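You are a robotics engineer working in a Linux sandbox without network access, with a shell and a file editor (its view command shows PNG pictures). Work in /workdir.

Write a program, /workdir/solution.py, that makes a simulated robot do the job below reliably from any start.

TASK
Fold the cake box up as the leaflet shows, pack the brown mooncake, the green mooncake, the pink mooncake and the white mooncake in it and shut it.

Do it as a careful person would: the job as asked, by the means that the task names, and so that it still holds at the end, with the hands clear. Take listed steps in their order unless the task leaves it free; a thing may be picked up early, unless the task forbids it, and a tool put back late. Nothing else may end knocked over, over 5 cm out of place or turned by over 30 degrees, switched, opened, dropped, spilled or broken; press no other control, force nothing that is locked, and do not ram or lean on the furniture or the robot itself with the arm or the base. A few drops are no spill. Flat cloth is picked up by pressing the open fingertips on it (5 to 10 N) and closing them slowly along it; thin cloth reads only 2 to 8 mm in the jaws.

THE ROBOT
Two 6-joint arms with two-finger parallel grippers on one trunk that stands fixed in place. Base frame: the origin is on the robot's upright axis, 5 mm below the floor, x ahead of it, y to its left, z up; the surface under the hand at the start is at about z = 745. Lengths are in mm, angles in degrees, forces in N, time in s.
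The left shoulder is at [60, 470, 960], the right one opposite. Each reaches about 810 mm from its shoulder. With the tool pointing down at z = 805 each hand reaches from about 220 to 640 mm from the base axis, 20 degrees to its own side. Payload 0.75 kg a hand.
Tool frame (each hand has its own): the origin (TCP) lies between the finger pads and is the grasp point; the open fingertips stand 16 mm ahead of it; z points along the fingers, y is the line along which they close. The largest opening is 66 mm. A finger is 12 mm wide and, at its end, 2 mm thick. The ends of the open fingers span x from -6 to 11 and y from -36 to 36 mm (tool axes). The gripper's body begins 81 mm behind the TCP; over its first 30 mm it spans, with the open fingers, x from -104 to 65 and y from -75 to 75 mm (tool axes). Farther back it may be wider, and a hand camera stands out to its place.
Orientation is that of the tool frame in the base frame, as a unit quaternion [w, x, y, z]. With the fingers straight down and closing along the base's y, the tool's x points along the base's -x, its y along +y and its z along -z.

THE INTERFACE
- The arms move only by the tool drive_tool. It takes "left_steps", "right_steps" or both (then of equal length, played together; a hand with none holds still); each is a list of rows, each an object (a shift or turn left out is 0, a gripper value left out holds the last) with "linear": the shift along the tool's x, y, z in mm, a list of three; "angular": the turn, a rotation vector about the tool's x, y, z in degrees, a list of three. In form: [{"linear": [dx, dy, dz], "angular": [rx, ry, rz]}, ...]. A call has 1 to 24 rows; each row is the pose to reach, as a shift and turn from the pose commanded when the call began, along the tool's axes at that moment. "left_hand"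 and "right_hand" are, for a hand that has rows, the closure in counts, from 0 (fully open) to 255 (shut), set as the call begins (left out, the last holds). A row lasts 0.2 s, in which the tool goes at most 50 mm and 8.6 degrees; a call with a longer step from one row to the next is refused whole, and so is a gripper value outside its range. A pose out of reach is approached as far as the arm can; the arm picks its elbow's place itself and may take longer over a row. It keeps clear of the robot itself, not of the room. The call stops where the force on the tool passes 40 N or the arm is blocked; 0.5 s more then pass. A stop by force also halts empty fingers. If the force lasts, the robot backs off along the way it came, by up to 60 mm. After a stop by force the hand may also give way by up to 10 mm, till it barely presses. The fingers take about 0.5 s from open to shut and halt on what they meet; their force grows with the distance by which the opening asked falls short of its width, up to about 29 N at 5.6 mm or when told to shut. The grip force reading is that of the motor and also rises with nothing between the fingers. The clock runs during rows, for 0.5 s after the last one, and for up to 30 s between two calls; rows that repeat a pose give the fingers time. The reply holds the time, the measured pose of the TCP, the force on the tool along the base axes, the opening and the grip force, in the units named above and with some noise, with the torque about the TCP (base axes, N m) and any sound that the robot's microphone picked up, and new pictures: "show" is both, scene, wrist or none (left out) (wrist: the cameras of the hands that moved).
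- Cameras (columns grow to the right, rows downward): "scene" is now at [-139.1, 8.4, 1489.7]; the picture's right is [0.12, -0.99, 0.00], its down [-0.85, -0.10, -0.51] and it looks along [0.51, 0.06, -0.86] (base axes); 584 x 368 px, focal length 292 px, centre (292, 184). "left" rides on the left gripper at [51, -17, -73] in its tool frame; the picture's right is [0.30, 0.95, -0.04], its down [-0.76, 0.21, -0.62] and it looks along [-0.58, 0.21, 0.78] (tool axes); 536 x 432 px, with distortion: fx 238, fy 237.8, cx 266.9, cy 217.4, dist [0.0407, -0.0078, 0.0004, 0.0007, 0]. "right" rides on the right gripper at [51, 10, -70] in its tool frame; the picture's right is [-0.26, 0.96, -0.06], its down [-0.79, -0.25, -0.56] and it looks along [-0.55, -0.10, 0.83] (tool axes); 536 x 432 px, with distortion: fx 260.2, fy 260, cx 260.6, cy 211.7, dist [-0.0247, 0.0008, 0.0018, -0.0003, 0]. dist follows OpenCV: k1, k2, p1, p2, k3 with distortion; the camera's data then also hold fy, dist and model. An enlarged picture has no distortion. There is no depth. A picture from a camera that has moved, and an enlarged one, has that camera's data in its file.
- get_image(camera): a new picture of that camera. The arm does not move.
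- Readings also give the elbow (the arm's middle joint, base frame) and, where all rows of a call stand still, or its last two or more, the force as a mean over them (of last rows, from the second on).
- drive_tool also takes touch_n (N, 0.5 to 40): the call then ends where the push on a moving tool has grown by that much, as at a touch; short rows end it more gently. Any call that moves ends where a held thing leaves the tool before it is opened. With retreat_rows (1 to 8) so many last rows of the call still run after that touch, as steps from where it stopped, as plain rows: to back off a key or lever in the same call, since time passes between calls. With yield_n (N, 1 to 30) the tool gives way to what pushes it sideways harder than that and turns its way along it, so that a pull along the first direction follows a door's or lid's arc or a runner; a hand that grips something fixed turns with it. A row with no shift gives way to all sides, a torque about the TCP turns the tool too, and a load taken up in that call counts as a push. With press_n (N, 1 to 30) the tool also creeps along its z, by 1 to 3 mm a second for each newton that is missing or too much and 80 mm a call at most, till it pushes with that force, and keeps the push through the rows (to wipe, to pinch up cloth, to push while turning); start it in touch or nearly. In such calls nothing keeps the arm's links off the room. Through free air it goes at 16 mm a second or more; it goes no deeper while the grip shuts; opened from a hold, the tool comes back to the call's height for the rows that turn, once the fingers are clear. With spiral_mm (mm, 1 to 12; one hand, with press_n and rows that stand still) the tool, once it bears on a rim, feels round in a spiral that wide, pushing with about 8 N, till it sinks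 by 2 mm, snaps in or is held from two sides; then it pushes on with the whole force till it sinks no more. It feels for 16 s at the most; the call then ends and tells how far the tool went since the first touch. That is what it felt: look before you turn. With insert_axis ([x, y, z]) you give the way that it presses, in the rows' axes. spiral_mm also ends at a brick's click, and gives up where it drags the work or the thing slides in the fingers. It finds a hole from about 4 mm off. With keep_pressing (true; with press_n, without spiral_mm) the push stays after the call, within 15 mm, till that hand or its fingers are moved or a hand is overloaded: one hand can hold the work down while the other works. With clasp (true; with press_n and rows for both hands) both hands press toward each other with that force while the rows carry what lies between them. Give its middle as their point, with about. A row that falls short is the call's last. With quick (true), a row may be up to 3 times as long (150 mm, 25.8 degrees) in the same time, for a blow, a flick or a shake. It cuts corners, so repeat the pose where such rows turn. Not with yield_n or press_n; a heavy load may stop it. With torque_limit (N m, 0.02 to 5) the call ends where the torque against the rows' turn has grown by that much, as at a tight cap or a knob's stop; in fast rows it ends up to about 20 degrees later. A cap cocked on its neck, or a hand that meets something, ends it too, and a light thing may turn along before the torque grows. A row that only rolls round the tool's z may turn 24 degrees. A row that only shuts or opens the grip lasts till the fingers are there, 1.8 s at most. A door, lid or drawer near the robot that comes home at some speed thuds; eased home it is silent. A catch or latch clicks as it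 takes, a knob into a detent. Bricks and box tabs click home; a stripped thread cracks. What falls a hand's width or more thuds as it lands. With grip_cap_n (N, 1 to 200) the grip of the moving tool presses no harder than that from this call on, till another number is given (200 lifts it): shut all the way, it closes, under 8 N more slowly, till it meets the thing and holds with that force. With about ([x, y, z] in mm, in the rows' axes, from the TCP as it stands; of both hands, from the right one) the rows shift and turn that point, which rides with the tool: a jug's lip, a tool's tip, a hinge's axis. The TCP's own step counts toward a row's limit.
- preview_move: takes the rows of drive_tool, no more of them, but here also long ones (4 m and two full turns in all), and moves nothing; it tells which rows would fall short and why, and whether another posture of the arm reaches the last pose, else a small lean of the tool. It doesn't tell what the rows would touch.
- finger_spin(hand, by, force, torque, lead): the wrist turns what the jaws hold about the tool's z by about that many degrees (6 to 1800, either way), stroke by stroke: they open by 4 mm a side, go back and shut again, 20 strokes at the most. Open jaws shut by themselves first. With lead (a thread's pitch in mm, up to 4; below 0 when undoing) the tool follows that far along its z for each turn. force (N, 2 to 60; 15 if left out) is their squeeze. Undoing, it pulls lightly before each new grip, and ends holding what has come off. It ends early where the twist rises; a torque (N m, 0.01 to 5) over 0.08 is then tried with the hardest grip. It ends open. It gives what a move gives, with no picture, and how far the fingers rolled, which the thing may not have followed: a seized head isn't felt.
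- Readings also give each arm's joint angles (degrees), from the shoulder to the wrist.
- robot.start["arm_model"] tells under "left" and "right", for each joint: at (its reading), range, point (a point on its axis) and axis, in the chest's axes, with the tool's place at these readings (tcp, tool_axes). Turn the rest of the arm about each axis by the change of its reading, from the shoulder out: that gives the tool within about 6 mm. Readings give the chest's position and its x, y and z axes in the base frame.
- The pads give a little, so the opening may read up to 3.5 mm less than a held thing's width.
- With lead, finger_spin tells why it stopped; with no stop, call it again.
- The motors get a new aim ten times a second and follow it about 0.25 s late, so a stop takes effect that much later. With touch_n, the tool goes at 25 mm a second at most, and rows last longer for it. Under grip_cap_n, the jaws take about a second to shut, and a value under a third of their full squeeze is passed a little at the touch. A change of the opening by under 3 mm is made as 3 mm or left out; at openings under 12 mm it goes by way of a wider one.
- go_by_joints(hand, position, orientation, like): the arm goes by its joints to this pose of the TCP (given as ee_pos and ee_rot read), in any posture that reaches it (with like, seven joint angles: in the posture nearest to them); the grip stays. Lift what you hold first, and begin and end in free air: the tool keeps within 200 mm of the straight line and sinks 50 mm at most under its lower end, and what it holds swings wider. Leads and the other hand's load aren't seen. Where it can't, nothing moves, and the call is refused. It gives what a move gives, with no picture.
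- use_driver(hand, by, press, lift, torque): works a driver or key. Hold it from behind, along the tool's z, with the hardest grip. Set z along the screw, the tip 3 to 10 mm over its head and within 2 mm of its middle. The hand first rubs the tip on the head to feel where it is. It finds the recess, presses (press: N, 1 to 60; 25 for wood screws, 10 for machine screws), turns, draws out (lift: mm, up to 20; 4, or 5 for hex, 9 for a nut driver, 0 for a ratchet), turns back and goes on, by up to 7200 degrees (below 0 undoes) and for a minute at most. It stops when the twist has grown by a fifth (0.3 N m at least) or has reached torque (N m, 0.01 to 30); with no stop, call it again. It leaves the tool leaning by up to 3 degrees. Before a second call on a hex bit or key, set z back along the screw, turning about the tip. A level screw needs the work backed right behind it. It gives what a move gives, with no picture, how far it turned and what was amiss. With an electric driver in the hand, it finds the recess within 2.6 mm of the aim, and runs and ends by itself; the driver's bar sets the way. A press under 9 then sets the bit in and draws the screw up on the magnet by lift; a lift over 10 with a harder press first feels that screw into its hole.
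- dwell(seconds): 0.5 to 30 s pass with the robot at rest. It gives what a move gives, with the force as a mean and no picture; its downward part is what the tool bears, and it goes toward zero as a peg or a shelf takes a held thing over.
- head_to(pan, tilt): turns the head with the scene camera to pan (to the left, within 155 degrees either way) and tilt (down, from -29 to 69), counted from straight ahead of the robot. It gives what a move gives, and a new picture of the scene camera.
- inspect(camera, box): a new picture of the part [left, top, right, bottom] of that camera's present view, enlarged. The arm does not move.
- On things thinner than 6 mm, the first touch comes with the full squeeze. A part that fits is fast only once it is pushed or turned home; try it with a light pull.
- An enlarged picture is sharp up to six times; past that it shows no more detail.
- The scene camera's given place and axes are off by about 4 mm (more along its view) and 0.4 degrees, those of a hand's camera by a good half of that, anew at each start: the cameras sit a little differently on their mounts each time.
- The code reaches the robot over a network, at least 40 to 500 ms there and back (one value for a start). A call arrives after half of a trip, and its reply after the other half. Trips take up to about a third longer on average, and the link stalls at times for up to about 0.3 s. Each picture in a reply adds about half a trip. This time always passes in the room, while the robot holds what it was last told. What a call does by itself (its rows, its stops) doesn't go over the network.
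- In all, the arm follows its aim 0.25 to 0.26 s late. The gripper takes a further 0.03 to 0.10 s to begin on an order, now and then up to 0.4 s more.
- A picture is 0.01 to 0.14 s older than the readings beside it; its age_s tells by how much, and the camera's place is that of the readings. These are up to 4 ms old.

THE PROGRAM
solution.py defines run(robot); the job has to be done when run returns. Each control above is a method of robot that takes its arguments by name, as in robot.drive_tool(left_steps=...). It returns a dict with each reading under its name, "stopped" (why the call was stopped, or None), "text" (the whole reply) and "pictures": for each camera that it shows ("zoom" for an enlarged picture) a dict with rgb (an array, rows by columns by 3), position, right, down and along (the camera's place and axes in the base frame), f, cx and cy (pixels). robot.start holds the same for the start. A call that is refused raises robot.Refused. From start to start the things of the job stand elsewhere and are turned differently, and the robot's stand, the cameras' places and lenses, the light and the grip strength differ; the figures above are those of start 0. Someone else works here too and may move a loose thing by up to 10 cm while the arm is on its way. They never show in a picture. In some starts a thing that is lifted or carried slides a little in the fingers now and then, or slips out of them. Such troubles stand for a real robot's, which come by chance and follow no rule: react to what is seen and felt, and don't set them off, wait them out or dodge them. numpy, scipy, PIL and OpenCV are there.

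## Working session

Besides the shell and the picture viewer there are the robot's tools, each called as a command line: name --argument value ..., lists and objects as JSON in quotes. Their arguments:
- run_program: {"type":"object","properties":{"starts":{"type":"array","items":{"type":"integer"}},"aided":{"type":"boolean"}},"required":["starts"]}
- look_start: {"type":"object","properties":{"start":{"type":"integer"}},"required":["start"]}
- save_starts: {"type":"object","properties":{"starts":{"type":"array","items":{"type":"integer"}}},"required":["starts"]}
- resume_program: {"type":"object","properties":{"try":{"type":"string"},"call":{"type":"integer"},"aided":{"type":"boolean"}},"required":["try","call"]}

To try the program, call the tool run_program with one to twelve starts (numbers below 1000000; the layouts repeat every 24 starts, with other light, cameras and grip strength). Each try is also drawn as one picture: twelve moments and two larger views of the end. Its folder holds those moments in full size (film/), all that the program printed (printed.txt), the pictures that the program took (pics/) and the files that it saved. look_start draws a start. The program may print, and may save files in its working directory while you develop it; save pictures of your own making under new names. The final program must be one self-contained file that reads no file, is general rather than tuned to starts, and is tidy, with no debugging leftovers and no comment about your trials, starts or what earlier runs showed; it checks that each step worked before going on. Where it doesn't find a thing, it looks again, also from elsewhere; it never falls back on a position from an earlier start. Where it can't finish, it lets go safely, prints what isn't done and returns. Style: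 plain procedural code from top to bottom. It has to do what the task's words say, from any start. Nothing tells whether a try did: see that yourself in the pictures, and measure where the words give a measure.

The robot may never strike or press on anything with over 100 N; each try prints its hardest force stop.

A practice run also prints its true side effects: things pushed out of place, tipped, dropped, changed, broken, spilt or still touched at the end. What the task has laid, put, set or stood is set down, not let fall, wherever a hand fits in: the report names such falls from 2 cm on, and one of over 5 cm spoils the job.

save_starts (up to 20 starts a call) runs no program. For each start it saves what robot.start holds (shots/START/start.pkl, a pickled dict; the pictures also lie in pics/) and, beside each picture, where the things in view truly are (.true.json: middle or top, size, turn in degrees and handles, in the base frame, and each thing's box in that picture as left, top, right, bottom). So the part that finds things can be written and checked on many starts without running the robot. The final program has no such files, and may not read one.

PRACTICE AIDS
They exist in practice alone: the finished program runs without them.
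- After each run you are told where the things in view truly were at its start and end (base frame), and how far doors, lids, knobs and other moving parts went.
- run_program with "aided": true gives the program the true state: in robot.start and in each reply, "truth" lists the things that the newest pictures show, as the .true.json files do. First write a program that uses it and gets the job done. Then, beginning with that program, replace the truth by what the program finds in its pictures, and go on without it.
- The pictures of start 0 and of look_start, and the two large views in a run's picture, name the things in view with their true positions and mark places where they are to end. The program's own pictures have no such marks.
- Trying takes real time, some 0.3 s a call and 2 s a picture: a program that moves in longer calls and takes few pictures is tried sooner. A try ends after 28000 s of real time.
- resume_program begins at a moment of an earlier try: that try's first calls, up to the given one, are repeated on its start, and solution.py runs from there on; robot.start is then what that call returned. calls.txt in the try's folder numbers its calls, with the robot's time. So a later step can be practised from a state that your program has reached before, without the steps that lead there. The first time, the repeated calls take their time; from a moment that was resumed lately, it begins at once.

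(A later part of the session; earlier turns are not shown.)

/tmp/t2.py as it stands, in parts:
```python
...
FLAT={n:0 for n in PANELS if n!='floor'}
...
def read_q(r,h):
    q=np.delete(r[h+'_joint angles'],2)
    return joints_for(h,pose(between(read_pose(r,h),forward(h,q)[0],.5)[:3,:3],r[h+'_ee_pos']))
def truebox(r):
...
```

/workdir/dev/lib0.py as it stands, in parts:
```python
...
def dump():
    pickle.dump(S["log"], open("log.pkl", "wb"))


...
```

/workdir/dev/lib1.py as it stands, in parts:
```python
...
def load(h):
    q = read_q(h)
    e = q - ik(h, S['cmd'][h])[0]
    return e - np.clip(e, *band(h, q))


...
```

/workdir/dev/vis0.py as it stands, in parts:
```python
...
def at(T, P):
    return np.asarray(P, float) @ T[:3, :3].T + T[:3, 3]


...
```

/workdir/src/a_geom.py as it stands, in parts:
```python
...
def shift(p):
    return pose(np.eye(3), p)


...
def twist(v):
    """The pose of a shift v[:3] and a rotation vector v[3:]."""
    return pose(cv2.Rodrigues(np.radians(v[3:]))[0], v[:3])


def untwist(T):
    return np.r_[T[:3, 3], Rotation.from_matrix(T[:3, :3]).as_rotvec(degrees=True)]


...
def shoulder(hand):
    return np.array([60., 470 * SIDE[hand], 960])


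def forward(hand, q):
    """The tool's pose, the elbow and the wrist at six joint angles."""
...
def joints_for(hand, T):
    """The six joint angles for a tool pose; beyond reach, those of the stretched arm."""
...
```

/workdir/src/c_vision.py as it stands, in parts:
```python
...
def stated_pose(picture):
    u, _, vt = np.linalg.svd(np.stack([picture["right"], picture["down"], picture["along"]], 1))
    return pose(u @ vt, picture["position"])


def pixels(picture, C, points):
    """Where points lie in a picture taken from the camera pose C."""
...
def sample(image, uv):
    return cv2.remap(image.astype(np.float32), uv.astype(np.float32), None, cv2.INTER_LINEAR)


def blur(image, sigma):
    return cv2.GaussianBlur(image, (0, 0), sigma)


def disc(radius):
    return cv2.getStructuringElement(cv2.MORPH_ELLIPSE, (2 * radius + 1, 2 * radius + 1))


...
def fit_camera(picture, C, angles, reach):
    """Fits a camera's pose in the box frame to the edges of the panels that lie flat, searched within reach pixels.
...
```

```bash
cd /workdir && python3 - <<'EOF'
s=open('/tmp/t2.py').read()
open('/tmp/common.py','w').write(s[:s.index('OUT={}')])
EOF
cat > /tmp/t3.py <<'EOF'
exec(open('/tmp/common.py').read())
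D={}
for st in range(24):
  for fn in glob.glob(f'/workdir/runs/05[12]_start{st}/log.pkl')+glob.glob(f'/workdir/runs/005_start{st}/log.pkl'):
    L=pickle.load(open(fn,'rb'))
    if '005_' not in fn: Bt=truebox([l for l in L if l['tag']=='head'][0]['r'])
    for l in L:
        if l['tag']=='cal' and l['pics']:
            h,pic=list(l['pics'].items())[0]
            r=fit_camera(pic,inv(Bt)@stated_pose(pic),FLAT,45)
            if r is None: continue
            r=fit_camera(pic,r[0],FLAT,5) or r
            D.setdefault((st,h),[]).append(dict(q=read_q(l['r'],h),C=stated_pose(pic),T=Bt@r[0],W=r[1],cmd=joints_for(h,l['cmd'][h])))
pickle.dump(D,open('/tmp/D2.pkl','wb'))
EOF
python3 /tmp/t3.py
cat > /tmp/t4.py <<'EOF'
exec(open('/tmp/common.py').read())
np.set_printoptions(precision=2)
D=pickle.load(open('/tmp/D2.pkl','rb'))
def grav(h,q):
    def U(q):
        T,el,wr=forward(h,q)
        return (0.8*(el[2]*.7)+0.75*(el[2]+wr[2])/2+.7*at(T,[-12,0,-120])[2])*9.81e-3
    return np.array([-(U(q+e*.1)-U(q))/np.radians(.1) for e in np.eye(6)])
R={}
for (st,h),V in D.items():
    if st%2!=int(sys.argv[1]): continue
    M=twist(np.mean([untwist(inv(forward(h,v['q'])[0])@v['C']) for v in V],0))
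    for v in V:
        v['q']=(v['q']+joints_for(h,v['C']@inv(M)))/2;v['g']=grav(h,v['q'])
    for mode in ('plain','baseT','baseTR','grav','back'):
        n={'plain':12,'baseT':15,'baseTR':18,'grav':24,'back':24}[mode]
        sig=np.r_[[2]*6,[2]*3,[.25]*3,[4]*3,[.4]*3,[.3]*6][:n]
        def f(x):
            y=np.r_[x,np.zeros(24-n)]
            A=shift(shoulder(h))@twist(y[12:18])@shift(-shoulder(h));Mx=M@twist(y[6:12])
            return np.concatenate([v['W']@untwist(inv(v['T'])@A@forward(h,v['q']+y[:6]+y[18:]*(v['g'] if mode=='grav' else np.tanh((v['cmd']-v['q'])/.15)))[0]@Mx) for v in V]+[x/sig])
        s=least_squares(f,np.zeros(n),loss='soft_l1',x_scale='jac',ftol=1e-4)
        R.setdefault(mode,[]).append(np.r_[s.cost/len(V),s.x])
for m,v in R.items():
    v=np.array(v);print(m,'cost',v[:,0].mean().round(2),'\n mean',v[:,1:].mean(0),'\n sd  ',v[:,1:].std(0))
EOF
python3 /tmp/t4.py 0 > /tmp/t40.txt & python3 /tmp/t4.py 1; wait; cat /tmp/t40.txt
```

```text
plain cost 3.51 
 mean [ 0.2   0.12 -0.23 -0.62  0.21 -0.17  0.33 -0.34 -1.9   0.03 -0.02 -0.02] 
 sd   [1.02 0.52 0.89 2.33 1.82 2.16 1.32 1.73 2.64 0.17 0.16 0.09]
baseT cost 1.71 
 mean [ 0.19  0.04 -0.08 -0.61  0.18 -0.16 -0.04 -0.67 -1.75 -0.   -0.01 -0.02  0.09  1.28  0.54] 
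 sd   [0.63 0.37 0.25 2.33 1.57 2.15 1.2  1.73 2.54 0.14 0.16 0.09 5.93 2.14 1.69]
baseTR cost 1.4 
 mean [ 0.19 -0.08 -0.05 -0.64  0.17 -0.14  0.02 -0.7  -1.63 -0.02  0.01 -0.    0.09  1.18  0.56 -0.14  0.07  0.01] 
 sd   [0.66 0.31 0.24 2.21 1.56 2.15 1.19 1.71 2.54 0.14 0.14 0.08 5.31 1.88 1.26 0.16 0.22 0.02]
grav cost 1.34 
 mean [ 0.19 -0.1   0.14 -0.64  0.18 -0.13 -0.01 -0.69 -1.59 -0.02  0.01 -0.    0.04  1.3   0.6  -0.14  0.06  0.01 -0.    0.01 -0.07  0.04  0.03  0.  ] 
 sd   [0.65 0.54 0.4  2.21 1.58 2.16 1.19 1.7  2.46 0.14 0.14 0.08 5.41 1.79 1.41 0.14 0.21 0.02 0.   0.03 0.08 0.09 0.08 0.03]
back cost 1.33 
 mean [ 0.18 -0.04 -0.06 -0.64  0.17 -0.13  0.05 -0.71 -1.59 -0.02  0.01 -0.    0.05  1.16  0.56 -0.13  0.06  0.01  0.    0.02 -0.01 -0.01 -0.   -0.02] 
 sd   [0.66 0.29 0.23 2.22 1.57 2.15 1.17 1.72 2.48 0.14 0.14 0.08 5.28 1.95 1.32 0.16 0.21 0.02 0.01 0.06 0.03 0.03 0.04 0.04]
plain cost 3.13 
 mean [-0.23  0.06 -0.19  0.39  0.5  -0.66  0.68 -0.3  -1.6   0.03  0.03  0.  ] 
 sd   [0.68 0.45 0.69 2.07 1.27 2.33 1.55 2.17 2.99 0.22 0.16 0.08]
baseT cost 1.9 
 mean [-0.16 -0.09  0.01  0.41  0.48 -0.59  0.5  -0.38 -1.61  0.01 -0.   -0.01  0.53  1.25 -0.22] 
 sd   [0.63 0.3  0.33 2.08 1.09 2.29 1.68 2.2  3.13 0.18 0.15 0.08 4.28 1.93 1.34]
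baseTR cost 1.58 
 mean [-0.16 -0.09 -0.04  0.37  0.46 -0.57  0.56 -0.43 -1.48 -0.    0.02 -0.01  0.47  1.05  0.23 -0.12  0.05 -0.  ] 
 sd   [0.64 0.29 0.33 2.01 1.09 2.27 1.65 2.13 3.07 0.18 0.15 0.08 4.22 1.68 1.08 0.14 0.27 0.02]
grav cost 1.52 
 mean [-0.16 -0.03  0.02  0.38  0.47 -0.57  0.54 -0.42 -1.5  -0.01  0.02 -0.    0.41  1.12  0.28 -0.12  0.04 -0.    0.   -0.   -0.03  0.04 -0.01  0.01] 
 sd   [0.64 0.45 0.43 2.01 1.08 2.28 1.66 2.14 3.02 0.17 0.15 0.08 4.14 1.71 1.5  0.14 0.26 0.02 0.   0.03 0.08 0.09 0.07 0.03]
back cost 1.49 
 mean [-0.16 -0.06 -0.05  0.37  0.46 -0.56  0.56 -0.47 -1.42 -0.01  0.02 -0.    0.41  1.09  0.35 -0.11  0.05 -0.    0.    0.    0.   -0.01 -0.01 -0.01] 
 sd   [0.64 0.29 0.33 2.   1.09 2.26 1.68 2.1  3.02 0.18 0.15 0.08 4.23 1.69 1.06 0.14 0.26 0.02 0.02 0.07 0.03 0.03 0.03 0.04]
```

```bash
cd /workdir && cat > /tmp/t5.py <<'EOF'
exec(open('/tmp/common.py').read())
def plane(xs,ys,z):
    return np.stack([*np.meshgrid(xs,ys),np.full((len(ys),len(xs)),z)],-1)
def roundness(picture,C,P):
    grey=sample(np.log(picture['rgb'].astype(np.float32).mean(2)+20),pixels(picture,C,P))
    gy,gx=np.gradient(blur(grey,.6))
    g=gx+1j*gy
    g=g*g/(np.abs(g)**2+EPS**2)
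    k=np.arange(-27,28)+1j*np.arange(-27,28)[:,None]
    out=[]
    for r in (16.5,17.5,18.5,19.5,20.5):
        w=(np.abs(k)>r-1.5)*(np.abs(k)<r*HI+1.5)*np.exp(2j*np.angle(k));w/=np.abs(w).sum()
        out.append(cv2.filter2D(g.real,-1,w.real)+cv2.filter2D(g.imag,-1,w.imag))
    return np.max(out,0)
EPS=float(sys.argv[1]);HI=float(sys.argv[2])
E=[];Sc=[];Fa=[];E2=[];S2=[];F2=[]
for st in range(24):
    L=pickle.load(open(glob.glob(f'/workdir/runs/05[12]_start{st}/log.pkl')[0],'rb'))
    head=[l for l in L if l['tag']=='head'][0];Bt=truebox(head['r'])
    pic=[l for l in L if l['tag']=='blank'][0]['pics']['zoom']
    C=Bt@fit_camera(pic,inv(Bt)@stated_pose(pic),FLAT,20)[0]
    cakes={t['name']:t for t in head['r']['truth'] if 'moon' in t['name']}
    pic=[l for l in L if l['tag']=='tile'][0]['pics']['zoom']
    P=plane(np.arange(200,780.),np.arange(-480,260.),Bt[2,3]+23)
    s=roundness(pic,C,P)
    for n,t in cakes.items():
        d=np.linalg.norm(P[...,:2]-t['centre'][:2],axis=2)
        i=np.unravel_index(np.where(d<30,s,-9).argmax(),s.shape);E.append(P[i][:2]-t['centre'][:2]);Sc.append(s[i]);s[d<42]=0
    Fa.append(s.max())
    for l in L:
        if l['tag'].startswith('cake') and l['pics']:
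            h,pic=list(l['pics'].items())[0]
            T={t['name']:t for t in l['r']['truth']}
            t=T.get(l['tag'][5:]+' mooncake')
            if not t: continue
            c=t['centre'];P=plane(np.arange(-100,100.)+c[0],np.arange(-100,100.)+c[1],Bt[2,3]+23)
            s=roundness(pic,stated_pose(pic),P);d=np.linalg.norm(P[...,:2]-c[:2],axis=2)
            i=np.unravel_index(np.where(d<30,s,-9).argmax(),s.shape);E2.append(P[i][:2]-c[:2]);S2.append(s[i])
            for n,t in T.items():
                if 'moon' in n: s[np.linalg.norm(P[...,:2]-t['centre'][:2],axis=2)<48]=0
            F2.append(s.max())
np.set_printoptions(precision=2)
print('scene',np.mean(E,0),np.std(E,0),np.abs(E).max(0),np.sort(Sc)[:6],np.median(Sc),'false',np.sort(Fa)[-5:])
print('hand',np.mean(E2,0),np.std(E2,0),np.abs(E2).max(0),np.sort(S2)[:8],np.median(S2),'false',np.sort(F2)[-5:])
EOF
(python3 /tmp/t5.py .015 1; python3 /tmp/t5.py .015 1.35) > /tmp/o1.txt & (python3 /tmp/t5.py .008 1; python3 /tmp/t5.py .008 1.35); wait; cat /tmp/o1.txt
```

```text
scene [-0.85 -0.03] [3.03 1.19] [8. 4.] [0.45 0.48 0.48 0.49 0.5  0.5 ] 0.645118 false [0.47 0.48 0.48 0.49 0.5 ]
hand [2.3  0.45] [4.17 5.36] [14. 14.] [0.53 0.55 0.55 0.56 0.56 0.56 0.57 0.57] 0.6833036 false [0.57 0.59 0.61 0.65 0.69]
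scene [-2.78  0.25] [1.82 0.98] [7. 3.] [0.37 0.4  0.43 0.44 0.44 0.44] 0.5356268 false [0.35 0.35 0.35 0.37 0.39]
hand [-0.18 -1.47] [5.87 6.02] [16. 17.] [0.33 0.35 0.37 0.37 0.38 0.39 0.39 0.4 ] 0.5137084 false [0.47 0.47 0.49 0.51 0.59]
scene [-1.11 -0.05] [3.13 1.18] [8. 3.] [0.42 0.43 0.45 0.45 0.45 0.46] 0.59919834 false [0.45 0.45 0.46 0.46 0.47]
hand [2.27 0.45] [4.17 5.31] [14. 14.] [0.5  0.53 0.53 0.53 0.53 0.55 0.55 0.57] 0.65946305 false [0.52 0.55 0.57 0.59 0.66]
scene [-3.01  0.24] [1.81 1.  ] [7. 3.] [0.35 0.37 0.4  0.4  0.4  0.41] 0.49930105 false [0.31 0.32 0.33 0.36 0.36]
hand [ 0.16 -1.34] [5.44 5.78] [15. 15.] [0.32 0.33 0.33 0.35 0.36 0.36 0.37 0.38] 0.48557764 false [0.41 0.43 0.44 0.45 0.55]
```

```bash
cd /workdir && cat > /tmp/t6.py <<'EOF'
exec(open('/tmp/common.py').read())
def plane(xs,ys,z):
    return np.stack([*np.meshgrid(xs,ys),np.full((len(ys),len(xs)),z)],-1)
rows=[]
for st in (0,4,10,14,21,22):
    L=pickle.load(open(glob.glob(f'/workdir/runs/05[12]_start{st}/log.pkl')[0],'rb'))
    head=[l for l in L if l['tag']=='head'][0];Bt=truebox(head['r'])
    pic=[l for l in L if l['tag']=='blank'][0]['pics']['zoom']
    C=Bt@fit_camera(pic,inv(Bt)@stated_pose(pic),FLAT,20)[0]
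    cakes={t['name']:t for t in head['r']['truth'] if 'moon' in t['name']}
    pic=[l for l in L if l['tag']=='tile'][0]['pics']['zoom'];row=[]
    print(st,[(t['size'][0],t['size'][2]) for t in cakes.values()])
    for n,t in cakes.items():
        c=t['centre'];P=plane(np.arange(-50,50,.5)+c[0],np.arange(-40,40,.5)+c[1],t['foot_top_z'][1])
        row.append(sample(pic['rgb'],pixels(pic,C,P)))
        l=[l for l in L if l['tag']=='cake '+n.split()[0] and l['pics']][0];p=list(l['pics'].values())[0]
        row.append(sample(p['rgb'],pixels(p,stated_pose(p),P)))
    rows.append(np.hstack(row))
cv2.imwrite('/tmp/a.png',np.vstack(rows)[...,::-1])
EOF
python3 /tmp/t6.py
```

```text
0 [(48.0, 28.0), (48.0, 28.0), (48.0, 28.0), (48.0, 28.0)]
4 [(45.0, 25.0), (45.0, 25.0), (45.0, 25.0), (45.0, 25.0)]
10 [(48.0, 27.0), (48.0, 27.0), (48.0, 27.0), (48.0, 27.0)]
14 [(48.0, 26.0), (48.0, 26.0), (48.0, 26.0), (48.0, 26.0)]
21 [(48.0, 28.0), (48.0, 28.0), (48.0, 28.0), (48.0, 28.0)]
22 [(50.0, 27.0), (50.0, 27.0), (50.0, 27.0), (50.0, 27.0)][ WARN:0@0.916] global loadsave.cpp:1063 imwrite_ Unsupported depth image for selected encoder is fallbacked to CV_8U.
```

View /tmp/a.png

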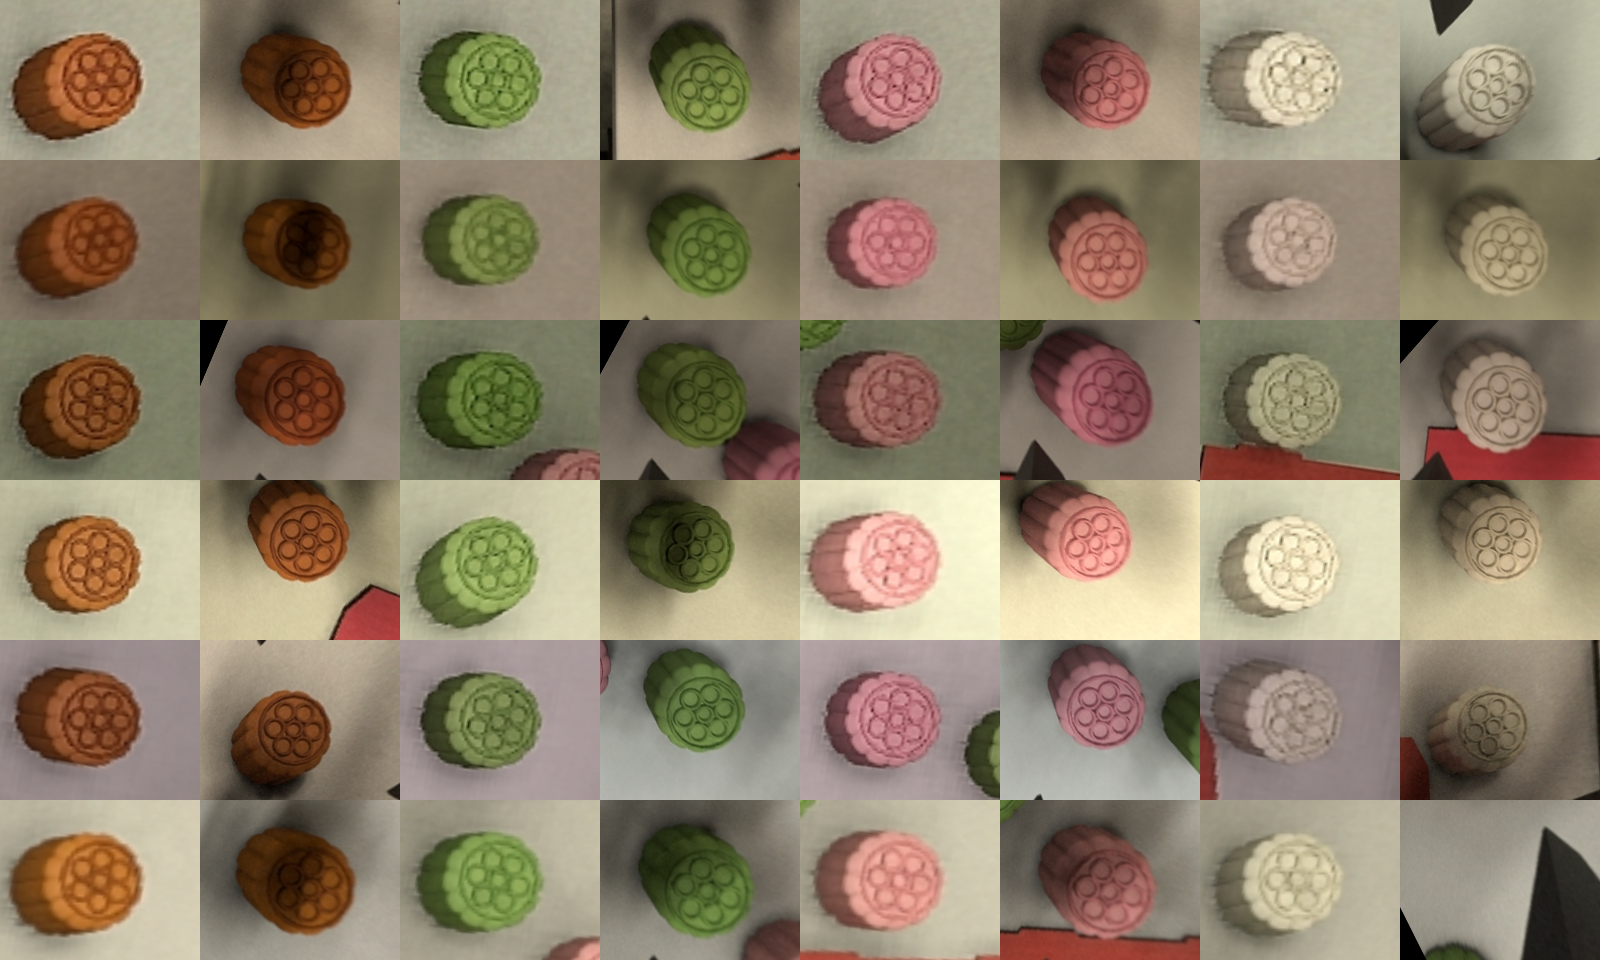

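```bash
cd /workdir && python3 - <<'EOF'
s=open('/tmp/t5.py').read()
a=s.index('def roundness');b=s.index('EPS=')
s=s[:a]+'''def pattern(radius,turn):
    k=(np.arange(-22,23)+1j*np.arange(-22,23)[:,None])/radius
    rings=[(0,R0),(0,.14)]+[(PC*np.exp(1j*np.radians(turn+a)),PR) for a in range(0,360,60)]
    t=-np.exp(-np.min([(abs(k-c)-r)**2 for c,r in rings],0)*radius**2/(2*SG**2)).astype(np.float32)
    return t-blur(t,2)
def roundness(picture,C,P):
    grey=blur(sample(np.log(picture['rgb'].astype(np.float32).mean(2)+20),pixels(picture,C,P)),.6)
    g=np.tanh((grey-blur(grey,2))/EPS)
    return np.pad(np.max([cv2.matchTemplate(g,t,cv2.TM_CCORR_NORMED) for t in TS],0),22)
EPS,R0,PC,PR,SG=map(float,sys.argv[1:])
TS=[pattern(r,t) for r in (22.5,24,25.5,27) for t in range(0,60,10)]
'''+s[s.index('E=[];Sc'):]
s=s.replace("print('scene'","print(sys.argv[1:]);print('scene'")
open('/tmp/t5.py','w').write(s)
EOF
(python3 /tmp/t5.py .05 .77 .43 .2 .9; python3 /tmp/t5.py .05 .74 .43 .2 .9;python3 /tmp/t5.py .05 .80 .43 .2 .9) > /tmp/o1.txt & (python3 /tmp/t5.py .1 .77 .43 .2 .9; python3 /tmp/t5.py .05 .77 .43 .18 .9; python3 /tmp/t5.py .05 .77 .43 .2 1.3); wait; cat /tmp/o1.txt
```

```text
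['.1', '.77', '.43', '.2', '.9']
scene [-0.7 -0.1] [1.54 0.85] [4. 3.] [0.38 0.43 0.45 0.46 0.48 0.48] 0.60008544 false [0.24 0.24 0.24 0.24 0.24]
hand [ 1.96 -0.02] [3.64 5.33] [13. 14.] [0.3  0.36 0.37 0.4  0.41 0.42 0.44 0.44] 0.58547676 false [0.2  0.21 0.22 0.24 0.28]
['.05', '.77', '.43', '.18', '.9']
scene [-0.68 -0.1 ] [1.6  0.85] [4. 3.] [0.33 0.42 0.44 0.44 0.45 0.46] 0.5446249 false [0.24 0.24 0.24 0.24 0.24]
hand [1.97 0.01] [3.64 5.31] [13. 14.] [0.29 0.32 0.34 0.38 0.38 0.39 0.4  0.4 ] 0.50718224 false [0.2  0.22 0.22 0.23 0.24]
['.05', '.77', '.43', '.2', '1.3']
scene [-0.67 -0.1 ] [1.55 0.85] [4. 3.] [0.44 0.46 0.48 0.5  0.51 0.52] 0.6308806 false [0.27 0.27 0.28 0.28 0.28]
hand [1.98 0.  ] [3.65 5.32] [13. 14.] [0.33 0.36 0.4  0.43 0.44 0.46 0.47 0.47] 0.6006917 false [0.23 0.23 0.23 0.26 0.3 ]
['.05', '.77', '.43', '.2', '.9']
scene [-0.7  -0.09] [1.56 0.84] [4. 3.] [0.4  0.46 0.48 0.48 0.48 0.5 ] 0.59697986 false [0.24 0.24 0.24 0.24 0.24]
hand [1.95 0.01] [3.65 5.29] [13. 14.] [0.32 0.34 0.38 0.4  0.4  0.42 0.43 0.44] 0.56795025 false [0.2  0.2  0.21 0.23 0.26]
['.05', '.74', '.43', '.2', '.9']
scene [-0.74 -0.09] [1.54 0.85] [4. 3.] [0.41 0.47 0.49 0.5  0.5  0.5 ] 0.5786282 false [0.24 0.24 0.24 0.24 0.24]
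hand [ 2.   -0.04] [3.67 5.37] [13. 14.] [0.33 0.36 0.36 0.4  0.41 0.41 0.43 0.43] 0.5453457 false [0.2  0.2  0.2  0.23 0.24]
['.05', '.80', '.43', '.2', '.9']
scene [-0.67 -0.09] [1.55 0.85] [4. 3.] [0.31 0.35 0.38 0.38 0.43 0.45] 0.5584686 false [0.25 0.25 0.25 0.25 0.26]
hand [ 2.03 -0.05] [3.64 5.38] [13. 14.] [0.27 0.33 0.34 0.36 0.36 0.37 0.37 0.38] 0.51591617 false [0.21 0.23 0.23 0.24 0.25]
```

```bash
cd /workdir && cat > /tmp/t7.py <<'EOF'
exec(open('/tmp/common.py').read())
def plane(xs,ys,z):
    return np.stack([*np.meshgrid(xs,ys),np.full((len(ys),len(xs)),z)],-1)
ims=[]
for st in range(24):
    L=pickle.load(open(glob.glob(f'/workdir/runs/05[12]_start{st}/log.pkl')[0],'rb'))
    head=[l for l in L if l['tag']=='head'][0];Bt=truebox(head['r'])
    pic=[l for l in L if l['tag']=='blank'][0]['pics']['zoom']
    C=Bt@fit_camera(pic,inv(Bt)@stated_pose(pic),FLAT,20)[0]
    P=plane(np.arange(150,850,2.),np.arange(-560,700,2.),Bt[2,3]-3)
    im=np.zeros(P.shape,np.float32)
    for l in L:
        if l['tag']=='tile':
            p=l['pics']['zoom'];uv=pixels(p,C,P);ok=sample(np.ones(p['rgb'].shape[:2]),uv)>.999
            im[ok]=sample(blur(p['rgb'].astype(np.float32),.7),uv)[ok]
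    g=blur(np.log(im+20),1)
    e=np.linalg.norm(np.gradient(g,axis=(0,1)),axis=0).max(2)
    smooth=cv2.erode((e<.022).astype(np.uint8),disc(8))
    n,lab=cv2.connectedComponents(smooth)
    cakes=[t['centre'] for t in head['r']['truth'] if 'moon' in t['name']]
    bright=im[...,1]>.45*np.percentile(im[...,1],80)
    near=(np.linalg.norm(P[...,:2]-Bt[:2,3],axis=2)<330)&bright&(smooth>0)
    cnt=np.bincount(lab[near],minlength=n)
    table=cv2.dilate((cnt[lab]>1500).astype(np.uint8),disc(8))
    hull=cv2.convexHull(cv2.findNonZero(table))
    v=im.astype(np.uint8).copy();v[table>0,2]=255;v[table>0,0]//=2
    cv2.polylines(v,[hull],True,(255,255,0),2)
    v=cv2.resize(np.ascontiguousarray(v.transpose(1,0,2)[::-1,::-1]),None,fx=.7,fy=.7,interpolation=cv2.INTER_AREA)
    cv2.putText(v,str(st),(5,25),0,1,(255,255,0),2);ims.append(v)
cv2.imwrite('/tmp/a.png',np.vstack([np.hstack(ims[i:i+4]) for i in range(0,24,4)])[...,::-1])
EOF
python3 /tmp/t7.py
```

```text
(no output)
```

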